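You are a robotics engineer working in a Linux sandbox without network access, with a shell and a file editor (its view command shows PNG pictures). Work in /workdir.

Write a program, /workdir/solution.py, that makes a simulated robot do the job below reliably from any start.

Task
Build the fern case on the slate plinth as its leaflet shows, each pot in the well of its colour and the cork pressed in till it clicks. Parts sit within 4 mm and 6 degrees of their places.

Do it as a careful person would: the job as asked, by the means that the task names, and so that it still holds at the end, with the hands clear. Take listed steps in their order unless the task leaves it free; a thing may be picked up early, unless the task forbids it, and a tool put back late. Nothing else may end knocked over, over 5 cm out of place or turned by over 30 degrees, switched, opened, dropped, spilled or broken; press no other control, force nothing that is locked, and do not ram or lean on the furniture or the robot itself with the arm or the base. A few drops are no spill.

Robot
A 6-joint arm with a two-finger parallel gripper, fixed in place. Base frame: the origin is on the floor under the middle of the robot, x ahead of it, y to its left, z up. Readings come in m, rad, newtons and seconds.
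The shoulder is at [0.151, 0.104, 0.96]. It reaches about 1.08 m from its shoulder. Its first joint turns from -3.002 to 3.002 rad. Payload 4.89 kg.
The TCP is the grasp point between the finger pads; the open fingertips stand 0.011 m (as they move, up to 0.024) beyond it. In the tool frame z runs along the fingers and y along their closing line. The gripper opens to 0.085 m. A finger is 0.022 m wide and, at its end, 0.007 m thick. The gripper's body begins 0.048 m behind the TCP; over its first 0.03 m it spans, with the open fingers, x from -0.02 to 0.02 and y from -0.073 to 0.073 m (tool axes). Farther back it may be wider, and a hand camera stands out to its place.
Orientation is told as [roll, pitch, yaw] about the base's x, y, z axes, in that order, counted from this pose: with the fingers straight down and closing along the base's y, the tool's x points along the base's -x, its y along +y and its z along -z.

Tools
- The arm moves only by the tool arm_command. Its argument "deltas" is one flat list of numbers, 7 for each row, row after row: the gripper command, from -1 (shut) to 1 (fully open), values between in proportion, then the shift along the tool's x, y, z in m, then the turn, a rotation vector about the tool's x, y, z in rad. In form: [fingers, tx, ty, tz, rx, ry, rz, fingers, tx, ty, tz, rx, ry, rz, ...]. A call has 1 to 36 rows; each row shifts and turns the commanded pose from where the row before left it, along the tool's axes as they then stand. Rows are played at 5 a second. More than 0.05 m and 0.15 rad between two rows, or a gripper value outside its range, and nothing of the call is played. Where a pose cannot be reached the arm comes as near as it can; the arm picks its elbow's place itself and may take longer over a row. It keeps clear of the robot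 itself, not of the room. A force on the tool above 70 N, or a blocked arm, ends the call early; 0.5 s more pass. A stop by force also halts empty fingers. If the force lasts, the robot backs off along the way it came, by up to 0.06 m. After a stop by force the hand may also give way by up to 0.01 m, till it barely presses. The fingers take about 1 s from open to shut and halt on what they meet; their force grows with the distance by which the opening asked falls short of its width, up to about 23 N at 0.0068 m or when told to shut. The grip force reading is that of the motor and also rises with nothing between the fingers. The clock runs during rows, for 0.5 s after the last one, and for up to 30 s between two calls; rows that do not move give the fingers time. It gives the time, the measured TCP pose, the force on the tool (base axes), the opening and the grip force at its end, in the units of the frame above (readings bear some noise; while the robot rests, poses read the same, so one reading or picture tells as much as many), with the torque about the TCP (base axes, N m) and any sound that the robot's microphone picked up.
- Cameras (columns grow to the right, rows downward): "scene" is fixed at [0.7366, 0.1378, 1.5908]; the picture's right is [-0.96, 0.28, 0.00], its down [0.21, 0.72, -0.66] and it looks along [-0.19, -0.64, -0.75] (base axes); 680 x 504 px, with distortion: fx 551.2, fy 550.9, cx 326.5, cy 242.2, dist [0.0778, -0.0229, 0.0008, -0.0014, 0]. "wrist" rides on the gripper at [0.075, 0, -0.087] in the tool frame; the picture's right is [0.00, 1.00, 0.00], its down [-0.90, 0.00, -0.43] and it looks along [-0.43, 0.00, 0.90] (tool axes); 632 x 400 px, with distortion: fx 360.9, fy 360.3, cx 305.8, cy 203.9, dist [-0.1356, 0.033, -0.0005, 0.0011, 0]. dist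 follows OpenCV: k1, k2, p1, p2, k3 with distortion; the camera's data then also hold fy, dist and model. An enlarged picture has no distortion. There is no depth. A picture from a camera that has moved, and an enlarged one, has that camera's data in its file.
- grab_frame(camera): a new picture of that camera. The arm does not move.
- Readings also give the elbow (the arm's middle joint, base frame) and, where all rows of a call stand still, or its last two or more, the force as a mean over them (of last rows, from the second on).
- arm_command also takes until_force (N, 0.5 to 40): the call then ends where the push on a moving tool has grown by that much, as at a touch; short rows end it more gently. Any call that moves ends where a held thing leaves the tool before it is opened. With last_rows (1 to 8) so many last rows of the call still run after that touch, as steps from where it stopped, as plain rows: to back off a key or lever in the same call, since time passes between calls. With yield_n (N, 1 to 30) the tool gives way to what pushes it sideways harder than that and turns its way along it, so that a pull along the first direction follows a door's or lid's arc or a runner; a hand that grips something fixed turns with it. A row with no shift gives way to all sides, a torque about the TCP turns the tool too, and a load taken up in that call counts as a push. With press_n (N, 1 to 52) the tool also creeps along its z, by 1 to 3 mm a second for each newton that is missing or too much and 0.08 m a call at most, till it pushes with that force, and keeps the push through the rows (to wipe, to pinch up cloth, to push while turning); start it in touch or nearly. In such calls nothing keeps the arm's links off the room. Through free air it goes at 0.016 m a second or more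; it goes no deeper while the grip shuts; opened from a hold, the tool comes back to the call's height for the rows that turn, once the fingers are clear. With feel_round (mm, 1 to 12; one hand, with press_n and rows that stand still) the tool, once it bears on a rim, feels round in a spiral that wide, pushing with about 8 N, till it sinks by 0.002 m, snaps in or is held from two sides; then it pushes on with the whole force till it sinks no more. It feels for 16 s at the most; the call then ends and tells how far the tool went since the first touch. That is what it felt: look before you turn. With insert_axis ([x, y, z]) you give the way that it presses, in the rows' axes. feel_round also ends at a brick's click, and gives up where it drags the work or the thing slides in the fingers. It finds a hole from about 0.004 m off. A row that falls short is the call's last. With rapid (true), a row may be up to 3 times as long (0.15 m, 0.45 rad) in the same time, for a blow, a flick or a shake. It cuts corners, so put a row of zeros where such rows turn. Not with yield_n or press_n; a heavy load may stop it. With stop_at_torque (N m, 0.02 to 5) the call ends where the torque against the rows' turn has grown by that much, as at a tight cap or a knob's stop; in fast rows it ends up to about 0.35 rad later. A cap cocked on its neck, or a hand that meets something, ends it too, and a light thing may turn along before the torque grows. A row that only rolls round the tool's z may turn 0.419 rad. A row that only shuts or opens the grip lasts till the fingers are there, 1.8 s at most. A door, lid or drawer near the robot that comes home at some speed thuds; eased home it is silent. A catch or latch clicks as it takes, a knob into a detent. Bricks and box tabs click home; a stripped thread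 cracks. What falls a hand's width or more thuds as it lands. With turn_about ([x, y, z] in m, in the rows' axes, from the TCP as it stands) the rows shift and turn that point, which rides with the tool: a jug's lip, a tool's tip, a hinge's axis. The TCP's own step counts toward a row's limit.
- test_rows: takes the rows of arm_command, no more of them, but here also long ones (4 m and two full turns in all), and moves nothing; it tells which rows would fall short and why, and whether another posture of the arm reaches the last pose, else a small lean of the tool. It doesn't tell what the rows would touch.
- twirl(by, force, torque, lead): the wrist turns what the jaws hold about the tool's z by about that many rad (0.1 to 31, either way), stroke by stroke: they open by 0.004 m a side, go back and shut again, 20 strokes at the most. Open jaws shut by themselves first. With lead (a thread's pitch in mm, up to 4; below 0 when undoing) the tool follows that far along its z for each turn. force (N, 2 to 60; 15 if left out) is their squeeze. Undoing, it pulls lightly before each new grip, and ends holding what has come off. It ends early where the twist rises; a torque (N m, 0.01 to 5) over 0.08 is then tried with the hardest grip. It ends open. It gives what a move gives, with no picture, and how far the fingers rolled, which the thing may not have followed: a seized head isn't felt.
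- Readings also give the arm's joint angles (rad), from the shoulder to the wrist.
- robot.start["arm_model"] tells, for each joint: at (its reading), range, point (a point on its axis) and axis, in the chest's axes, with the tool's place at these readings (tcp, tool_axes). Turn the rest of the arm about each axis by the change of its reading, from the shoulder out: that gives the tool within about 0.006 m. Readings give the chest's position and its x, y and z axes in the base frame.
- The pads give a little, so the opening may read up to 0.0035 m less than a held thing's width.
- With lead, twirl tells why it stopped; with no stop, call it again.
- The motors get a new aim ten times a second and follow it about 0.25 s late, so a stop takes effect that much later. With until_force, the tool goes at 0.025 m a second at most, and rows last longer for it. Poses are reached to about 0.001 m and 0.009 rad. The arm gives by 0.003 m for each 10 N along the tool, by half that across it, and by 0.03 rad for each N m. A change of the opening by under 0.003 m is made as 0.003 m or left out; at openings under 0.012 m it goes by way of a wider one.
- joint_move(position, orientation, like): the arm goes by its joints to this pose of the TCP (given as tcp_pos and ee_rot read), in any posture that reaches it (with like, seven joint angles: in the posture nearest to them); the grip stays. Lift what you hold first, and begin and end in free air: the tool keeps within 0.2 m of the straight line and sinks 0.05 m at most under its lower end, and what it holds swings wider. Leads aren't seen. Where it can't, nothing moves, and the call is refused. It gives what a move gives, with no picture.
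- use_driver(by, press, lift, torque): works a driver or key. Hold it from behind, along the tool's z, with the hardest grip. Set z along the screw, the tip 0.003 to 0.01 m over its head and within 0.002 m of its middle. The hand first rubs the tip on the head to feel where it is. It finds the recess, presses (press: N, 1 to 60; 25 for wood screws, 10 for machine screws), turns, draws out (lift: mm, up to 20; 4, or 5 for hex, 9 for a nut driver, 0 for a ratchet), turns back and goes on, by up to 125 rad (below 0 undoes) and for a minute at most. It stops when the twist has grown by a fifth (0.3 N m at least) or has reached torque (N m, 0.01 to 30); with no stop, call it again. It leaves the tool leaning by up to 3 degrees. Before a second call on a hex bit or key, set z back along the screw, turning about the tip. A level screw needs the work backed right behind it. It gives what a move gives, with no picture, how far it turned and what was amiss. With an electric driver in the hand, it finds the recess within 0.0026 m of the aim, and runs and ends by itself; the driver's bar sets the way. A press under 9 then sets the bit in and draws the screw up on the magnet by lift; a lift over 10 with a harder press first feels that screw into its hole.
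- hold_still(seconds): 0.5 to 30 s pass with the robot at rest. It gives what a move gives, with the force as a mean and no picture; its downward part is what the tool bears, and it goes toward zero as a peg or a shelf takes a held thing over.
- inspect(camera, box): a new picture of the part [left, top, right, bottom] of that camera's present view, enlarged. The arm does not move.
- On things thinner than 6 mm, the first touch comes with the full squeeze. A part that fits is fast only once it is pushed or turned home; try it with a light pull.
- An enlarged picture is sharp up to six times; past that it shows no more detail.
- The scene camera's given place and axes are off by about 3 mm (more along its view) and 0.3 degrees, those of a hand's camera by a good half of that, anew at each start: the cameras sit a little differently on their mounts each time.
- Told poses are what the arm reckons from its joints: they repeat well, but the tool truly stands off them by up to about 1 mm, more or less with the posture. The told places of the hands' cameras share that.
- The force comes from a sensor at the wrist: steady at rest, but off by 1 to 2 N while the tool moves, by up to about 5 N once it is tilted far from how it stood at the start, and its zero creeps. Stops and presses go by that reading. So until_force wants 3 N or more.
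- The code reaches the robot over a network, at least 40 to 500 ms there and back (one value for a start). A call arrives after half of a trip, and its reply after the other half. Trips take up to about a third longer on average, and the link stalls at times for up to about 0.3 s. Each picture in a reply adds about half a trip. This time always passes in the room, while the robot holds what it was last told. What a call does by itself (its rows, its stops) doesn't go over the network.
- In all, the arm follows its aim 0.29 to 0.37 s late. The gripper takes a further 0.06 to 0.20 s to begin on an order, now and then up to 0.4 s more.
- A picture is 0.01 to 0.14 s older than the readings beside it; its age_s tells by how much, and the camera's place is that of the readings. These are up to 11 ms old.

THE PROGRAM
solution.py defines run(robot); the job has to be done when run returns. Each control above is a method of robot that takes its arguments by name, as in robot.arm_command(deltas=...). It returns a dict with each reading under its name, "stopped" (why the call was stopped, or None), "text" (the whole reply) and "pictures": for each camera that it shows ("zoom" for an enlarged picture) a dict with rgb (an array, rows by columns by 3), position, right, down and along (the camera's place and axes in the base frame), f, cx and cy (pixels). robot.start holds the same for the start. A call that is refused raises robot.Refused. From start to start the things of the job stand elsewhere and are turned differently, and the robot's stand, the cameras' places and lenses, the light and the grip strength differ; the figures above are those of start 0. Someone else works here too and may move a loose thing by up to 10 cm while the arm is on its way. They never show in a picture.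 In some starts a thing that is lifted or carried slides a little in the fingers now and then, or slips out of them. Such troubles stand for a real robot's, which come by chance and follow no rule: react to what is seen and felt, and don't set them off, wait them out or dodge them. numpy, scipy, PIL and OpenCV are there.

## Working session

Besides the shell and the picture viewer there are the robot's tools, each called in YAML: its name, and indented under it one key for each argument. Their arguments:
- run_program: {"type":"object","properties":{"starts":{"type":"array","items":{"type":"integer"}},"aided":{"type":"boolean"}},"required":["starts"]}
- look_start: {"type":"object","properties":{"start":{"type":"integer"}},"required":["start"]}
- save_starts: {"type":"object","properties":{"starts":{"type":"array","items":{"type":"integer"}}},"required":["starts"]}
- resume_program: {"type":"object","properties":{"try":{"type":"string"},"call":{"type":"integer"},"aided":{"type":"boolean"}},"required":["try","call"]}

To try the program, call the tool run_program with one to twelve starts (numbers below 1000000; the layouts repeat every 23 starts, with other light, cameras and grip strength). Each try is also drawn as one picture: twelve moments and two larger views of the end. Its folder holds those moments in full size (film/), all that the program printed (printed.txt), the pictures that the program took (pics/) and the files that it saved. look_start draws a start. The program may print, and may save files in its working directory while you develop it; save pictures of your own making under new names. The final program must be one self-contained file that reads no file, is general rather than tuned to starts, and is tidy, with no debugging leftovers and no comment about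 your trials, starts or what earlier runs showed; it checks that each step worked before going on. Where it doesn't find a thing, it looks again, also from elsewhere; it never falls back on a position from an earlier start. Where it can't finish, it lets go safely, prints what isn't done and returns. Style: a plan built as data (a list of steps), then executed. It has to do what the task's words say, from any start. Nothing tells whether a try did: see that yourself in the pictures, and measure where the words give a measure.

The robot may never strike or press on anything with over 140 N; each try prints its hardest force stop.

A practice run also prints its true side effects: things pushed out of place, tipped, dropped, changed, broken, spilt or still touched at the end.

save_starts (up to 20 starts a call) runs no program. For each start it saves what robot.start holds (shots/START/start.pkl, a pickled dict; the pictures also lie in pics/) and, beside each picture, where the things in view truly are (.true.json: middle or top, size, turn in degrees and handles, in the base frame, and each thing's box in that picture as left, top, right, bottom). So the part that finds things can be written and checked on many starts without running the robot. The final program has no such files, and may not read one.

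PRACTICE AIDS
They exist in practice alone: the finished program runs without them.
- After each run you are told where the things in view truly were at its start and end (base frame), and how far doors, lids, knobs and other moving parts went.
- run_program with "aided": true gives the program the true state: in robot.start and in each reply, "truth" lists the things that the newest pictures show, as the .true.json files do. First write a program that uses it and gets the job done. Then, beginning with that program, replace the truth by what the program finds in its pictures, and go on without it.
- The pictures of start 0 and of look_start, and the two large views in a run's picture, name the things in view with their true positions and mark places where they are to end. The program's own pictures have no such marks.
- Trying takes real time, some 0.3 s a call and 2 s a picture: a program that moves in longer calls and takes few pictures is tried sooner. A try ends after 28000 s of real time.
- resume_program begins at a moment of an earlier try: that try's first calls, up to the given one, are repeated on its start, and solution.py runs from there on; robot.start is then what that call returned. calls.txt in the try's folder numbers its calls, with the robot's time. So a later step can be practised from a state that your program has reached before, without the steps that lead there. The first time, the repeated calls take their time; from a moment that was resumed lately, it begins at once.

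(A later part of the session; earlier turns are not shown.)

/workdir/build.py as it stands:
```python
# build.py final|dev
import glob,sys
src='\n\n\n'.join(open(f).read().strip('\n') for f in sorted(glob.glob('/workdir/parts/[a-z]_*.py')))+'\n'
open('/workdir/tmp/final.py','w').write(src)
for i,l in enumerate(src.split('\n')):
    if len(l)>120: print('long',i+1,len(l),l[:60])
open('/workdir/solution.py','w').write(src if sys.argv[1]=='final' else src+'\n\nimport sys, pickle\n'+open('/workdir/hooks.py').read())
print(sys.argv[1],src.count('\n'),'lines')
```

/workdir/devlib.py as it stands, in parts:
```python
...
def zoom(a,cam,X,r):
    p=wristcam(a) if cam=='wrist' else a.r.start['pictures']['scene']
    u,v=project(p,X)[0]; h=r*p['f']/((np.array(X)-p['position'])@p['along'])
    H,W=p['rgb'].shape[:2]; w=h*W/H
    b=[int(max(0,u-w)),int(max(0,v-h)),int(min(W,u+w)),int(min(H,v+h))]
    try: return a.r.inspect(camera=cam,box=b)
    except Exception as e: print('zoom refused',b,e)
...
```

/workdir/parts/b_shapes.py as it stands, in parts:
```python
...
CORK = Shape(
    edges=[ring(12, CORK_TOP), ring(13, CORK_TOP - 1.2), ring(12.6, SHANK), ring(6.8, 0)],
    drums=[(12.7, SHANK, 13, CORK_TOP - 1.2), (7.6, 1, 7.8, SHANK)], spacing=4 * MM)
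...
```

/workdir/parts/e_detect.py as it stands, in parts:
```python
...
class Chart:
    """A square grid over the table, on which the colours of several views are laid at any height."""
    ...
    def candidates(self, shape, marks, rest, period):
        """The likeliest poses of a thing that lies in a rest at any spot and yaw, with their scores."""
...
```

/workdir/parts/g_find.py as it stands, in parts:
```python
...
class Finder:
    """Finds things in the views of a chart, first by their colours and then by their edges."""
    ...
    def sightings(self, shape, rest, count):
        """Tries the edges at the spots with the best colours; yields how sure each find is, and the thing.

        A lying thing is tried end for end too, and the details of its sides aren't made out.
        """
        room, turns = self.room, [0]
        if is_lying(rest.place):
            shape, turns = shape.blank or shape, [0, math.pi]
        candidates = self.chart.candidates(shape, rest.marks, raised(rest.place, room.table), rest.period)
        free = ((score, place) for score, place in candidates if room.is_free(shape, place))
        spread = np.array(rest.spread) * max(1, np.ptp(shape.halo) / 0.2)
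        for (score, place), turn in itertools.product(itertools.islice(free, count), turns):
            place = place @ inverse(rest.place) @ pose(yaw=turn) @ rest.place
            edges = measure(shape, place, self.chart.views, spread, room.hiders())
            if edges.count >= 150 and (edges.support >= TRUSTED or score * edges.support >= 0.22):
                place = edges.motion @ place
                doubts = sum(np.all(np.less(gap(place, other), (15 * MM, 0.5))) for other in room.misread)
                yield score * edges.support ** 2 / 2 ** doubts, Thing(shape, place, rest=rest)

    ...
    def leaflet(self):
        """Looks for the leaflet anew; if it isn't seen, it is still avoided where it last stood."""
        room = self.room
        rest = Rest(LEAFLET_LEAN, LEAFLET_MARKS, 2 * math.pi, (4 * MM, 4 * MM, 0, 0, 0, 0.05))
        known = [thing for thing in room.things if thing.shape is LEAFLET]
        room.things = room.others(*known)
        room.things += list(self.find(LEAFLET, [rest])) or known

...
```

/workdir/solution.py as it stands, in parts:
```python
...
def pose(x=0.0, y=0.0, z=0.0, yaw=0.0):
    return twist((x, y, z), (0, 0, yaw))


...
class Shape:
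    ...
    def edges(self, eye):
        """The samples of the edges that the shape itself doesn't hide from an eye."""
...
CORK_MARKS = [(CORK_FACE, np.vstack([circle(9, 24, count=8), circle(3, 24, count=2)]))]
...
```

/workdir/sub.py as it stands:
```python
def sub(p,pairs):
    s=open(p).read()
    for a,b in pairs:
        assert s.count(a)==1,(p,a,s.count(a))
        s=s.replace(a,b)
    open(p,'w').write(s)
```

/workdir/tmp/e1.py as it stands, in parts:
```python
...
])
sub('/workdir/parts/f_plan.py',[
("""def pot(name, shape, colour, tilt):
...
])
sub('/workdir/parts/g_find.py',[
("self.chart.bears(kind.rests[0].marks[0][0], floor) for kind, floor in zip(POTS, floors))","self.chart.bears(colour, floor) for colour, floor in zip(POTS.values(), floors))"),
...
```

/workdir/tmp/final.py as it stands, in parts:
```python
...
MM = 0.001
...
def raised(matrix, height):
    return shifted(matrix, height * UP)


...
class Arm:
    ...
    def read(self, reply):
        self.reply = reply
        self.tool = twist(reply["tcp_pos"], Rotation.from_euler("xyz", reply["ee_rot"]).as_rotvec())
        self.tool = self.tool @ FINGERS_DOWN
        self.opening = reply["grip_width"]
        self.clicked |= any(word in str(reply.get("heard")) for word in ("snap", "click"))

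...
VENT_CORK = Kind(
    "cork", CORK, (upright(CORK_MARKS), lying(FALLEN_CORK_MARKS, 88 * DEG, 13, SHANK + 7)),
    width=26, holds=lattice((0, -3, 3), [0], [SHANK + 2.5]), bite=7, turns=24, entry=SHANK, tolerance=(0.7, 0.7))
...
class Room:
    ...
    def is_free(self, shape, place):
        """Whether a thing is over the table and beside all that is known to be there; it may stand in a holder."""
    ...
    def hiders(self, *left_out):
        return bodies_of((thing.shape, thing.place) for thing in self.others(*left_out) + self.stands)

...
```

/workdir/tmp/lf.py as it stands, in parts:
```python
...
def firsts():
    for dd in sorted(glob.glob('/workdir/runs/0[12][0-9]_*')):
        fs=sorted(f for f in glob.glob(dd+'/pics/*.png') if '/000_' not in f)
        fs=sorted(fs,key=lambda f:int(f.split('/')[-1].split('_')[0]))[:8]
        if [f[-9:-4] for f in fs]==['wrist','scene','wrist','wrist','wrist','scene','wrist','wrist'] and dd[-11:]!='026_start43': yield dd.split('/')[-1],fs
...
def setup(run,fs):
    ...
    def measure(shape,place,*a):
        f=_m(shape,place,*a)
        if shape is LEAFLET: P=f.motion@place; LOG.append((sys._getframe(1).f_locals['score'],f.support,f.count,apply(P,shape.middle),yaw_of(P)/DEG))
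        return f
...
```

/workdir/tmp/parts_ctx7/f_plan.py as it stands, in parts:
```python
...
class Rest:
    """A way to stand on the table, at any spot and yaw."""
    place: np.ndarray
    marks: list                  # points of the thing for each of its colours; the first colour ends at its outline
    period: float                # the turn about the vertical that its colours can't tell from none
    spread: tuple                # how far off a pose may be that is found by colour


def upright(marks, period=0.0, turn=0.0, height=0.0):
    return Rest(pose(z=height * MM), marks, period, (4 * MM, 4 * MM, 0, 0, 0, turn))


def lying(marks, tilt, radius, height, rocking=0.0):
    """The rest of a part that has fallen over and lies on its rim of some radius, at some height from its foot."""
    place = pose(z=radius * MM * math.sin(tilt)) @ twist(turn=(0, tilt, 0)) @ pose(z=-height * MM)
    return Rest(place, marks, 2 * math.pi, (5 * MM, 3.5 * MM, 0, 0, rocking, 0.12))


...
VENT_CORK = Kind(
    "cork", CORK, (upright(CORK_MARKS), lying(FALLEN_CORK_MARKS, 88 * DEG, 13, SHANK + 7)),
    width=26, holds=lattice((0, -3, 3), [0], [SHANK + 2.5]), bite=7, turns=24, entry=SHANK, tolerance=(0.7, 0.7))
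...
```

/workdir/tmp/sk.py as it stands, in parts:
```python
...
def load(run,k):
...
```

View /workdir/tmp/f.png

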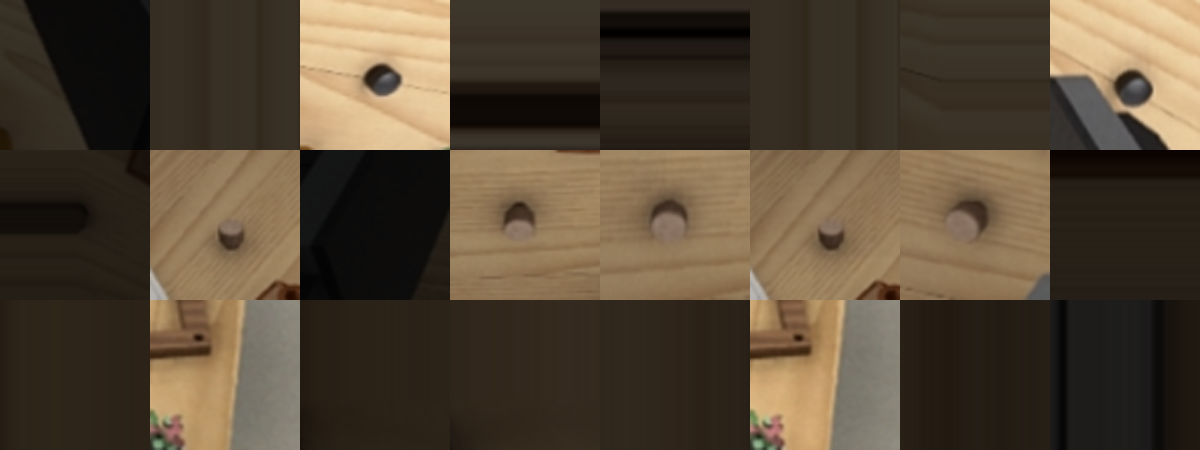

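```bash
cd /workdir && cat > tmp/r5.py <<'E'
exec(open('/workdir/tmp/lf.py').read().split("if __name__=='__main__'")[0])
o={**pickle.load(open('/workdir/tmp/pf0.pkl','rb')),**pickle.load(open('/workdir/tmp/pf1.pkl','rb'))}
T=[];Fs=[]
for i,(run,fs) in enumerate(firsts()):
    if i%2!=int(sys.argv[1]): continue
    room,vs,focus=setup(run,fs); Finder(room,Chart(vs,focus,0.9,8*MM)).leaflet(); chart=Chart(vs,focus,0.75)
    true=np.array(o[run]['cork']['win'][0][4:6] if run!='022_start17' else (0.671,-0.746))
    rest=VENT_CORK.rests[0]
    c=[(s,p) for s,p in itertools.islice(chart.candidates(CORK,rest.marks,raised(rest.place,room.table),rest.period),60) if room.is_free(CORK,p)]
    T.append(max(s for s,p in c if np.linalg.norm(p[:2,3]-true)<0.012))
    for s,p in c[:8]:
        if np.linalg.norm(p[:2,3]-true)>0.012 and s>0.25:
            f=measure(CORK,p,vs,rest.spread,room.hiders())
            if f.count>=150 and f.support>0.4: Fs.append((round(float(s),2),round(f.support,2),run,p[:2,3].round(2)))
print(np.sort(T)[:6]); print(*sorted(Fs,key=lambda x:-x[0])[:10],sep='\n')
E
(OMP_NUM_THREADS=1 python tmp/r5.py 0 > tmp/a0.txt 2>&1 &  OMP_NUM_THREADS=1 python tmp/r5.py 1 > tmp/a1.txt 2>&1; wait); cat tmp/a0.txt tmp/a1.txt; for f in runs/02*/log.txt; do grep -m1 "cand.*CORK" $f; done | awk '{print $4,$6}' | sort -k2 | head -8
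```

```text
[0.492 0.541 0.544 0.558 0.565 0.601]
(0.32, np.float32(0.42), '021_start120', array([ 0.5 , -0.88]))
(0.26, np.float32(0.65), '022_start17', array([1.06, 0.03]))
[0.567 0.607 0.658 0.679 0.691 0.694]
(0.39, np.float32(0.41), '015_start73', array([ 0.16, -0.62]))
(0.3, np.float32(0.45), '015_start73', array([ 0.62, -0.21]))
(0.28, np.float32(0.43), '023_start39', array([ 0.64, -0.21]))
(0.25, np.float32(0.4), '018_start103', array([ 0.62, -0.18]))
(0.25, np.float32(0.67), '021_start122', array([ 1.  , -0.03]))
0.77 0.47
0.83 0.47
0.64 0.50
0.80 0.51
0.82 0.52
0.83 0.52
0.79 0.54
0.79 0.54
```

```bash
cd /workdir && python - <<'E'
from sub import sub
sub('parts/f_plan.py',[
("""    spread: tuple                # how far off a pose may be that is found by colour
""","""    spread: tuple                # how far off a pose may be that is found by colour
    least: float = 0.0           # the colour score that tells it from other things of its shape
"""),
("""def upright(marks, period=0.0, turn=0.0, height=0.0):
    return Rest(pose(z=height * MM), marks, period, (4 * MM, 4 * MM, 0, 0, 0, turn))
""","""def upright(marks, period=0.0, turn=0.0, height=0.0, least=0.0):
    return Rest(pose(z=height * MM), marks, period, (4 * MM, 4 * MM, 0, 0, 0, turn), least)
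"""),
("(upright(CORK_MARKS), lying(","(upright(CORK_MARKS, least=0.35), lying(")])
sub('parts/g_find.py',[
("for score, place in candidates if room.is_free(shape, place))","for score, place in candidates if score > rest.least and room.is_free(shape, place))"),
("score * edges.support >= 0.22","score * edges.support >= 0.18")])
E
python build.py final && python -m pyflakes solution.py; ls exp.py 2>&1; md5sum solution.py
```

```text
final 1838 lines
ls: cannot access 'exp.py': No such file or directory
73ee85c7a7af9ce8ca439f6939d0d779  solution.py
python3.13: No module named pyflakes
```

run_program:
  starts: [43,63,64,65,66,67,68,89]

```text
start 43: the program ran to its end; ended at 714 s after 370 calls; force stops 0; side effects: none; picture: runs/027_start43/film.png
truly, at the start (base frame, m): slate plinth middle [0.656, -0.452, 0.755], turned -24.0 degrees; fern pot middle [0.709, -0.62, 0.778], turned -167.0 degrees; nerve plant pot middle [0.305, -0.633, 0.778], turned -110.0 degrees; moss pot middle [0.387, -0.766, 0.769], turned 18.0 degrees; corner post middle [0.814, -0.183, 0.819], turned -47.0 degrees; corner post middle [0.778, -0.217, 0.819], turned -137.0 degrees; corner post middle [0.741, -0.251, 0.819], turned -137.0 degrees; corner post middle [0.705, -0.285, 0.819], turned 133.0 degrees; clear pane middle [0.912, -0.295, 0.803], turned -27.0 degrees; clear pane middle [0.892, -0.334, 0.803], turned -27.0 degrees; clear pane middle [0.872, -0.373, 0.803], turned -27.0 degrees; clear pane middle [0.852, -0.413, 0.803], turned -27.0 degrees; oak frame middle [0.482, -0.575, 0.748], turned -135.0 degrees; glazed roof middle [0.606, -0.694, 0.78], turned -140.0 degrees; vent cork middle [0.457, -0.778, 0.753], turned -101.0 degrees
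truly, at the end (base frame, m): slate plinth middle [0.656, -0.452, 0.755], turned -24.0 degrees; fern pot middle [0.642, -0.423, 0.799], turned -161.0 degrees; nerve plant pot middle [0.688, -0.443, 0.799], turned -73.0 degrees; moss pot middle [0.646, -0.475, 0.79], turned -21.0 degrees; corner post middle [0.626, -0.373, 0.824], turned -114.0 degrees; corner post middle [0.687, -0.532, 0.824], turned 66.0 degrees; corner post middle [0.736, -0.422, 0.824], turned 156.0 degrees; corner post middle [0.577, -0.482, 0.824], turned -24.0 degrees; clear pane middle [0.711, -0.476, 0.826], turned 66.0 degrees; clear pane middle [0.632, -0.507, 0.826], turned -24.0 degrees; clear pane middle [0.602, -0.428, 0.826], turned 66.0 degrees; clear pane middle [0.681, -0.398, 0.826], turned -24.0 degrees; oak frame middle [0.656, -0.452, 0.89], turned -114.0 degrees; glazed roof middle [0.656, -0.452, 0.93], turned -114.0 degrees; vent cork middle [0.656, -0.452, 0.973], turned -95.0 degrees; post holder middle [0.76, -0.236, 0.753], turned -138.0 degrees
The fern case is built.

start 63: the program ran to its end; ended at 672 s after 355 calls; force stops 0; side effects: none; picture: runs/027_start63/film.png
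truly, at the start (base frame, m): slate plinth middle [0.762, -0.404, 0.755], turned -38.0 degrees; fern pot middle [0.4, -0.603, 0.778], turned -150.0 degrees; nerve plant pot middle [0.504, -0.711, 0.778], turned 43.0 degrees; moss pot middle [0.342, -0.549, 0.769], turned -55.0 degrees; corner post middle [0.797, -0.173, 0.819], turned -49.0 degrees; corner post middle [0.759, -0.205, 0.819], turned -139.0 degrees; corner post middle [0.721, -0.238, 0.819], turned -139.0 degrees; corner post middle [0.683, -0.271, 0.819], turned 131.0 degrees; clear pane middle [0.95, -0.204, 0.803], turned -44.0 degrees; clear pane middle [0.919, -0.236, 0.803], turned -44.0 degrees; clear pane middle [0.889, -0.267, 0.803], turned -44.0 degrees; clear pane middle [0.858, -0.299, 0.803], turned -44.0 degrees; oak frame middle [0.535, -0.441, 0.748], turned -128.0 degrees; glazed roof middle [0.656, -0.57, 0.78], turned -141.0 degrees; vent cork middle [0.67, -0.745, 0.753], turned 140.0 degrees; post holder middle [0.74, -0.222, 0.753], turned -139.0 degrees
truly, at the end (base frame, m): slate plinth middle [0.762, -0.404, 0.755], turned -38.0 degrees; fern pot middle [0.755, -0.372, 0.799], turned -114.0 degrees; nerve plant pot middle [0.794, -0.403, 0.799], turned 63.0 degrees; moss pot middle [0.746, -0.424, 0.79], turned -108.0 degrees; corner post middle [0.752, -0.319, 0.824], turned -128.0 degrees; corner post middle [0.846, -0.394, 0.824], turned 142.0 degrees; corner post middle [0.677, -0.414, 0.824], turned -38.0 degrees; corner post middle [0.772, -0.488, 0.824], turned 52.0 degrees; clear pane middle [0.81, -0.441, 0.826], turned 52.0 degrees; clear pane middle [0.725, -0.451, 0.826], turned -38.0 degrees; clear pane middle [0.714, -0.367, 0.826], turned -128.0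 degrees; clear pane middle [0.799, -0.356, 0.826], turned -38.0 degrees; oak frame middle [0.762, -0.404, 0.89], turned -128.0 degrees; glazed roof middle [0.761, -0.404, 0.93], turned -128.0 degrees; vent cork middle [0.761, -0.404, 0.973], turned 133.0 degrees; fern case leaflet middle [0.967, -0.6, 0.873], turned -135.0 degrees
The fern case is built.

start 64: the program ran to its end; ended at 646 s after 380 calls; force stops 0; side effects: none; picture: runs/027_start64/film.png
truly, at the start (base frame, m): slate plinth middle [0.643, -0.386, 0.755], turned 117.0 degrees; fern pot middle [0.289, -0.532, 0.778], turned 148.0 degrees; nerve plant pot middle [0.441, -0.257, 0.778], turned -59.0 degrees; moss pot middle [0.46, -0.642, 0.769], turned -63.0 degrees; corner post middle [0.667, -0.105, 0.819], turned -42.0 degrees; corner post middle [0.633, -0.142, 0.819], turned -132.0 degrees; corner post middle [0.6, -0.179, 0.819], turned -132.0 degrees; corner post middle [0.566, -0.216, 0.819], turned 138.0 degrees; clear pane middle [0.862, -0.136, 0.803], turned -42.0 degrees; clear pane middle [0.832, -0.169, 0.803], turned -42.0 degrees; clear pane middle [0.803, -0.201, 0.803], turned -42.0 degrees; clear pane middle [0.773, -0.234, 0.803], turned -42.0 degrees; oak frame middle [0.385, -0.43, 0.748], turned -116.0 degrees; glazed roof middle [0.538, -0.561, 0.78], turned -137.0 degrees; vent cork middle [0.425, -0.766, 0.753], turned -34.0 degrees
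truly, at the end (base frame, m): slate plinth middle [0.643, -0.386, 0.755], turned 117.0 degrees; fern pot middle [0.635, -0.417, 0.799], turned 175.0 degrees; nerve plant pot middle [0.612, -0.372, 0.799], turned -62.0 degrees; moss pot middle [0.665, -0.375, 0.79], turned 9.0 degrees; corner post middle [0.562, -0.359, 0.824], turned -63.0 degrees; corner post middle [0.616, -0.467, 0.824], turned 27.0 degrees; corner post middle [0.723, -0.412, 0.824], turned 117.0 degrees; corner post middle [0.669, -0.305, 0.824], turned -153.0 degrees; clear pane middle [0.615, -0.333, 0.826], turned 27.0 degrees; clear pane middle [0.696, -0.358, 0.826], turned -63.0 degrees; clear pane middle [0.67, -0.439, 0.826], turned 27.0 degrees; clear pane middle [0.589, -0.413, 0.826], turned -63.0 degrees; oak frame middle [0.642, -0.386, 0.89], turned -153.0 degrees; glazed roof middle [0.643, -0.386, 0.93], turned -154.0 degrees; vent cork middle [0.643, -0.386, 0.973], turned 21.0 degrees; fern case leaflet middle [0.743, -0.667, 0.873], turned -130.0 degrees
The fern case is built.

start 65: the program ran to its end; ended at 857 s after 391 calls; force stops 0; side effects: none; picture: runs/027_start65/film.png
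truly, at the start (base frame, m): slate plinth middle [0.52, -0.399, 0.755], turned -54.0 degrees; fern pot middle [0.215, -0.614, 0.778], turned 35.0 degrees; nerve plant pot middle [0.147, -0.57, 0.778], turned -125.0 degrees; moss pot middle [0.258, -0.761, 0.769], turned -151.0 degrees; corner post middle [0.648, -0.117, 0.819], turned -38.0 degrees; corner post middle [0.617, -0.156, 0.819], turned -128.0 degrees; corner post middle [0.587, -0.196, 0.819], turned -128.0 degrees; corner post middle [0.556, -0.235, 0.819], turned 142.0 degrees; clear pane middle [0.793, -0.271, 0.803], turned -58.0 degrees; clear pane middle [0.756, -0.294, 0.803], turned -58.0 degrees; clear pane middle [0.718, -0.317, 0.803], turned -58.0 degrees; clear pane middle [0.681, -0.34, 0.803], turned -58.0 degrees; oak frame middle [0.33, -0.489, 0.748], turned -122.0 degrees; glazed roof middle [0.427, -0.68, 0.78], turned -55.0 degrees; vent cork middle [0.356, -0.845, 0.753], turned 162.0 degrees; post holder middle [0.602, -0.176, 0.753], turned -128.0 degrees
truly, at the end (base frame, m): slate plinth middle [0.52, -0.399, 0.755], turned -54.0 degrees; fern pot middle [0.521, -0.366, 0.799], turned 56.0 degrees; nerve plant pot middle [0.551, -0.406, 0.799], turned -88.0 degrees; moss pot middle [0.499, -0.413, 0.79], turned -24.0 degrees; corner post middle [0.532, -0.314, 0.824], turned -144.0 degrees; corner post middle [0.435, -0.386, 0.824], turned -54.0 degrees; corner post middle [0.603, -0.411, 0.824], turned 126.0 degrees; corner post middle [0.507, -0.482, 0.824], turned 36.0 degrees; clear pane middle [0.555, -0.446, 0.826], turned 37.0 degrees; clear pane middle [0.47, -0.433, 0.826], turned -54.0 degrees; clear pane middle [0.483, -0.35, 0.826], turned 36.0 degrees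; clear pane middle [0.567, -0.363, 0.826], turned -54.0 degrees; oak frame middle [0.519, -0.399, 0.89], turned -144.0 degrees; glazed roof middle [0.519, -0.4, 0.93], turned -53.0 degrees; vent cork middle [0.519, -0.4, 0.973], turned -173.0 degrees; pane holder middle [0.737, -0.306, 0.753], turned -148.0 degrees
The fern case is built.

start 66: the program ran to its end; ended at 703 s after 368 calls; force stops 0; side effects: none; picture: runs/027_start66/film.png
truly, at the start (base frame, m): slate plinth middle [0.656, -0.452, 0.755], turned -24.0 degrees; fern pot middle [0.709, -0.62, 0.778], turned -167.0 degrees; nerve plant pot middle [0.305, -0.633, 0.778], turned -110.0 degrees; moss pot middle [0.387, -0.766, 0.769], turned 18.0 degrees; corner post middle [0.814, -0.183, 0.819], turned -47.0 degrees; corner post middle [0.778, -0.217, 0.819], turned -137.0 degrees; corner post middle [0.741, -0.251, 0.819], turned -137.0 degrees; corner post middle [0.705, -0.285, 0.819], turned 133.0 degrees; clear pane middle [0.912, -0.295, 0.803], turned -27.0 degrees; clear pane middle [0.892, -0.334, 0.803], turned -27.0 degrees; clear pane middle [0.872, -0.373, 0.803], turned -27.0 degrees; clear pane middle [0.852, -0.413, 0.803], turned -27.0 degrees; oak frame middle [0.482, -0.575, 0.748], turned -135.0 degrees; glazed roof middle [0.606, -0.694, 0.78], turned -140.0 degrees; vent cork middle [0.457, -0.778, 0.753], turned -101.0 degrees; post holder middle [0.76, -0.234, 0.753], turned -137.0 degrees
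truly, at the end (base frame, m): slate plinth middle [0.656, -0.452, 0.755], turned -24.0 degrees; fern pot middle [0.642, -0.423, 0.799], turned -176.0 degrees; nerve plant pot middle [0.687, -0.443, 0.799], turned -73.0 degrees; moss pot middle [0.646, -0.475, 0.79], turned -21.0 degrees; corner post middle [0.626, -0.373, 0.824], turned -114.0 degrees; corner post middle [0.687, -0.531, 0.824], turned 66.0 degrees; corner post middle [0.736, -0.422, 0.824], turned 156.0 degrees; corner post middle [0.577, -0.482, 0.824], turned -25.0 degrees; clear pane middle [0.712, -0.477, 0.826], turned 66.0 degrees; clear pane middle [0.633, -0.507, 0.826], turned -24.0 degrees; clear pane middle [0.682, -0.399, 0.826], turned -24.0 degrees; oak frame middle [0.657, -0.453, 0.89], turned -114.0 degrees; glazed roof middle [0.656, -0.453, 0.93], turned -114.0 degrees; vent cork middle [0.656, -0.453, 0.973], turned -80.0 degrees; post holder middle [0.76, -0.234, 0.753], turned -137.0 degrees; pane holder middle [0.882, -0.354, 0.753], turned -117.0 degrees
The fern case is built.

start 67: the program ran to its end; ended at 772 s after 395 calls; force stops 0; side effects: none; picture: runs/027_start67/film.png
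truly, at the start (base frame, m): slate plinth middle [0.589, -0.455, 0.755], turned -157.0 degrees; fern pot middle [0.361, -0.761, 0.778], turned 49.0 degrees; nerve plant pot middle [0.292, -0.709, 0.778], turned -123.0 degrees; moss pot middle [0.454, -0.821, 0.769], turned -40.0 degrees; corner post middle [0.768, -0.203, 0.819], turned -39.0 degrees; corner post middle [0.737, -0.242, 0.819], turned -129.0 degrees; corner post middle [0.706, -0.281, 0.819], turned -129.0 degrees; corner post middle [0.674, -0.32, 0.819], turned 141.0 degrees; clear pane middle [0.892, -0.321, 0.803], turned -61.0 degrees; clear pane middle [0.853, -0.342, 0.803], turned -61.0 degrees; clear pane middle [0.815, -0.364, 0.803], turned -61.0 degrees; clear pane middle [0.776, -0.385, 0.803], turned -61.0 degrees; oak frame middle [0.335, -0.569, 0.748], turned -130.0 degrees; glazed roof middle [0.502, -0.648, 0.78], turned -133.0 degrees; vent cork middle [0.713, -0.601, 0.753], turned -95.0 degrees
truly, at the end (base frame, m): slate plinth middle [0.589, -0.455, 0.755], turned -157.0 degrees; fern pot middle [0.621, -0.464, 0.799], turned 73.0 degrees; nerve plant pot middle [0.574, -0.484, 0.799], turned -54.0 degrees; moss pot middle [0.579, -0.432, 0.79], turned -47.0 degrees; corner post middle [0.558, -0.533, 0.824], turned 23.0 degrees; corner post middle [0.667, -0.486, 0.824], turned 113.0 degrees; corner post middle [0.51, -0.423, 0.824], turned -66.0 degrees; corner post middle [0.62, -0.376, 0.824], turned -157.0 degrees; clear pane middle [0.533, -0.478, 0.826], turned -67.0 degrees; clear pane middle [0.564, -0.4, 0.826], turned 23.0 degrees; clear pane middle [0.643, -0.431, 0.826], turned -67.0 degrees; clear pane middle [0.613, -0.51, 0.826], turned 24.0 degrees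; oak frame middle [0.589, -0.455, 0.89], turned -157.0 degrees; glazed roof middle [0.589, -0.454, 0.93], turned -157.0 degrees; vent cork middle [0.589, -0.454, 0.973], turned -105.0 degrees; post holder middle [0.721, -0.262, 0.753], turned -129.0 degrees
The fern case is built.

start 68: the program ran to its end; ended at 794 s after 402 calls; force stops 0; side effects: none; picture: runs/027_start68/film.png
truly, at the start (base frame, m): slate plinth middle [0.514, -0.48, 0.755], turned -140.0 degrees; fern pot middle [0.38, -0.824, 0.778], turned 150.0 degrees; nerve plant pot middle [0.23, -0.756, 0.778], turned 97.0 degrees; moss pot middle [0.165, -0.657, 0.769], turned 131.0 degrees; corner post middle [0.629, -0.187, 0.819], turned -26.0 degrees; corner post middle [0.607, -0.232, 0.819], turned -116.0 degrees; corner post middle [0.585, -0.277, 0.819], turned -116.0 degrees; corner post middle [0.563, -0.322, 0.819], turned 154.0 degrees; clear pane middle [0.81, -0.281, 0.803], turned -52.0 degrees; clear pane middle [0.776, -0.308, 0.803], turned -52.0 degrees; clear pane middle [0.741, -0.335, 0.803], turned -52.0 degrees; clear pane middle [0.706, -0.361, 0.803], turned -52.0 degrees; oak frame middle [0.326, -0.557, 0.748], turned -129.0 degrees; glazed roof middle [0.444, -0.702, 0.78], turned -125.0 degrees; vent cork middle [0.407, -0.88, 0.753], turned 79.0 degrees
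truly, at the end (base frame, m): slate plinth middle [0.514, -0.48, 0.755], turned -140.0 degrees; fern pot middle [0.546, -0.48, 0.799], turned 175.0 degrees; nerve plant pot middle [0.508, -0.512, 0.799], turned 62.0 degrees; moss pot middle [0.497, -0.461, 0.79], turned 177.0 degrees; corner post middle [0.507, -0.564, 0.824], turned 40.0 degrees; corner post middle [0.598, -0.488, 0.824], turned 130.0 degrees; corner post middle [0.429, -0.473, 0.824], turned -50.0 degrees; corner post middle [0.521, -0.395, 0.824], turned -140.0 degrees; clear pane middle [0.468, -0.519, 0.826], turned -50.0 degrees; clear pane middle [0.475, -0.434, 0.826], turned -140.0 degrees; clear pane middle [0.56, -0.442, 0.826], turned -50.0 degrees; clear pane middle [0.553, -0.526, 0.826], turned -140.0 degrees; oak frame middle [0.514, -0.48, 0.89], turned -140.0 degrees; glazed roof middle [0.514, -0.48, 0.93], turned -140.0 degrees; vent cork middle [0.514, -0.48, 0.973], turned 132.0 degrees; post holder middle [0.596, -0.255, 0.753], turned -116.0 degrees
moss pot: it isn't where it was
The fern case is built.

start 89: the program ran to its end; ended at 789 s after 377 calls; force stops 0; side effects: none; picture: runs/027_start89/film.png
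truly, at the start (base frame, m): slate plinth middle [0.656, -0.452, 0.755], turned -24.0 degrees; fern pot middle [0.709, -0.619, 0.778], turned -167.0 degrees; nerve plant pot middle [0.305, -0.632, 0.778], turned -110.0 degrees; moss pot middle [0.387, -0.766, 0.769], turned 18.0 degrees; corner post middle [0.815, -0.183, 0.819], turned -47.0 degrees; corner post middle [0.778, -0.217, 0.819], turned -137.0 degrees; corner post middle [0.741, -0.251, 0.819], turned -137.0 degrees; corner post middle [0.705, -0.285, 0.819], turned 133.0 degrees; clear pane middle [0.912, -0.295, 0.803], turned -27.0 degrees; clear pane middle [0.892, -0.334, 0.803], turned -27.0 degrees; clear pane middle [0.872, -0.373, 0.803], turned -27.0 degrees; clear pane middle [0.852, -0.412, 0.803], turned -27.0 degrees; oak frame middle [0.482, -0.575, 0.748], turned -135.0 degrees; glazed roof middle [0.606, -0.694, 0.78], turned -140.0 degrees; vent cork middle [0.457, -0.778, 0.753], turned -101.0 degrees
truly, at the end (base frame, m): slate plinth middle [0.656, -0.452, 0.755], turned -24.0 degrees; fern pot middle [0.643, -0.422, 0.799], turned -177.0 degrees; nerve plant pot middle [0.687, -0.443, 0.799], turned -73.0 degrees; moss pot middle [0.646, -0.475, 0.79], turned -21.0 degrees; corner post middle [0.627, -0.373, 0.824], turned -114.0 degrees; corner post middle [0.687, -0.532, 0.824], turned 66.0 degrees; corner post middle [0.736, -0.422, 0.824], turned 156.0 degrees; clear pane middle [0.711, -0.478, 0.826], turned 66.0 degrees; clear pane middle [0.633, -0.508, 0.826], turned -24.0 degrees; clear pane middle [0.682, -0.398, 0.826], turned -24.0 degrees; oak frame middle [0.657, -0.452, 0.89], turned -114.0 degrees; glazed roof middle [0.657, -0.452, 0.93], turned -114.0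 degrees; vent cork middle [0.657, -0.452, 0.973], turned -66.0 degrees; post holder middle [0.76, -0.234, 0.753], turned -137.0 degrees; pane holder middle [0.882, -0.354, 0.753], turned -117.0 degrees
The fern case is built.
```

View /workdir/runs/027_start89/film.png

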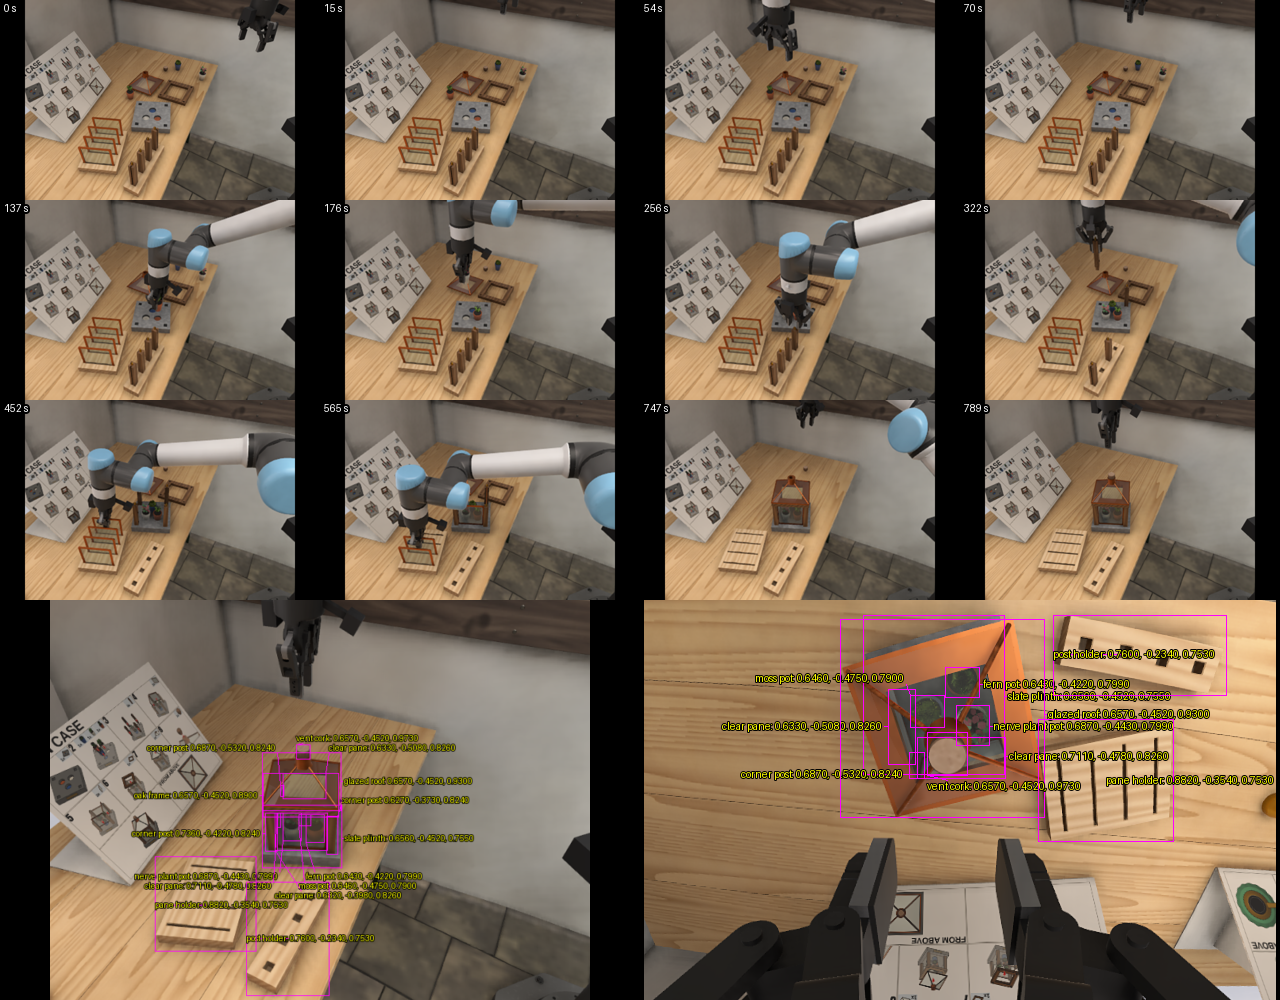

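```bash
cd /workdir && python - <<'E'
import glob,cv2,numpy as np
rows=[]
for r in ('027_start66','027_start89'):
    fs=sorted(glob.glob(f'runs/{r}/pics/*zoom.png'),key=lambda f:int(f.split('/')[-1].split('_')[0]))
    pick=[fs[i] for i in (-22,-21,-12,-11)]
    print(pick)
    rows.append(np.hstack([cv2.resize(cv2.imread(f),(400,300)) for f in pick]))
cv2.imwrite('tmp/f.png',np.vstack(rows))
E
```

```text
['runs/027_start66/pics/354_zoom.png', 'runs/027_start66/pics/355_zoom.png', 'runs/027_start66/pics/379_zoom.png', 'runs/027_start66/pics/380_zoom.png']
['runs/027_start89/pics/361_zoom.png', 'runs/027_start89/pics/363_zoom.png', 'runs/027_start89/pics/391_zoom.png', 'runs/027_start89/pics/392_zoom.png']
```

View /workdir/tmp/f.png

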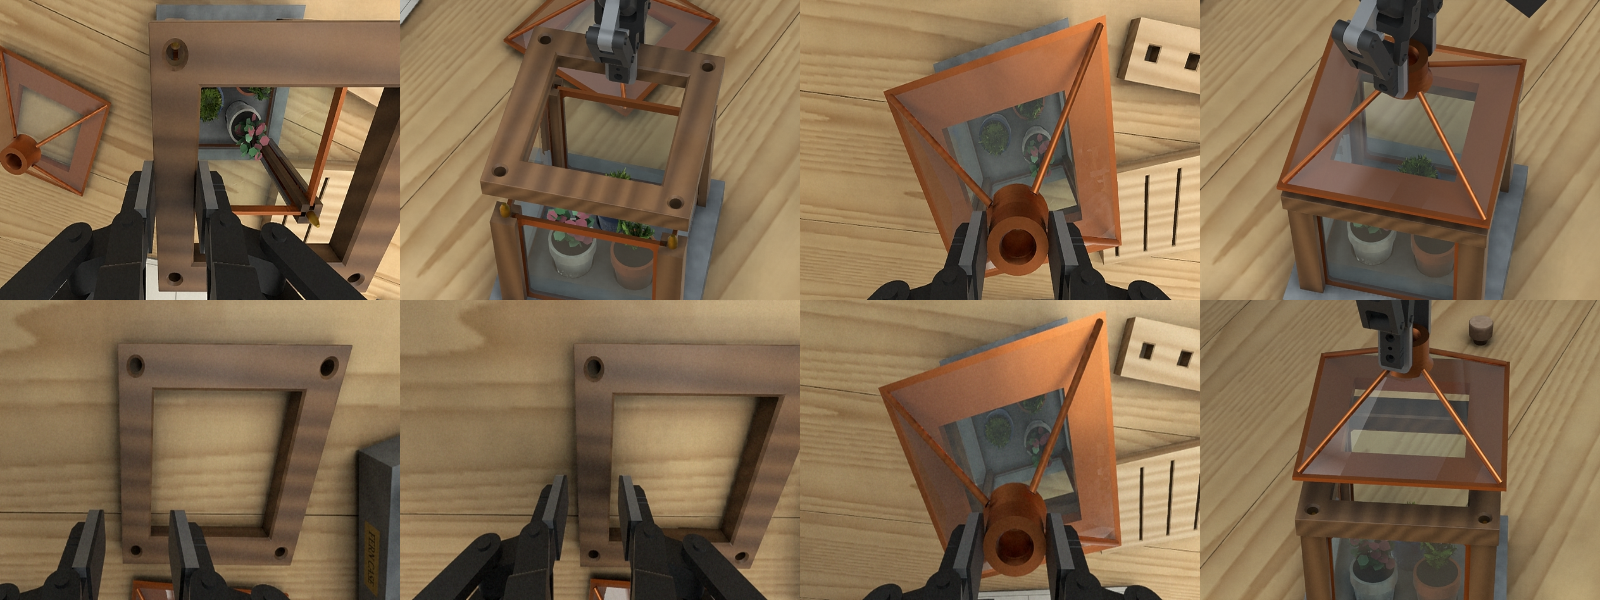

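```bash
cd /workdir && python - <<'E'
import glob,cv2,numpy as np
rows=[]
for r,idx in (('027_start66',(-26,-25)),('027_start89',(-24,-23))):
    fs=sorted(glob.glob(f'runs/{r}/pics/*zoom.png'),key=lambda f:int(f.split('/')[-1].split('_')[0]))
    rows.append(np.hstack([cv2.resize(cv2.imread(fs[i]),(560,400)) for i in idx]))
cv2.imwrite('tmp/f.png',np.vstack(rows))
E
```

```text
(no output)
```

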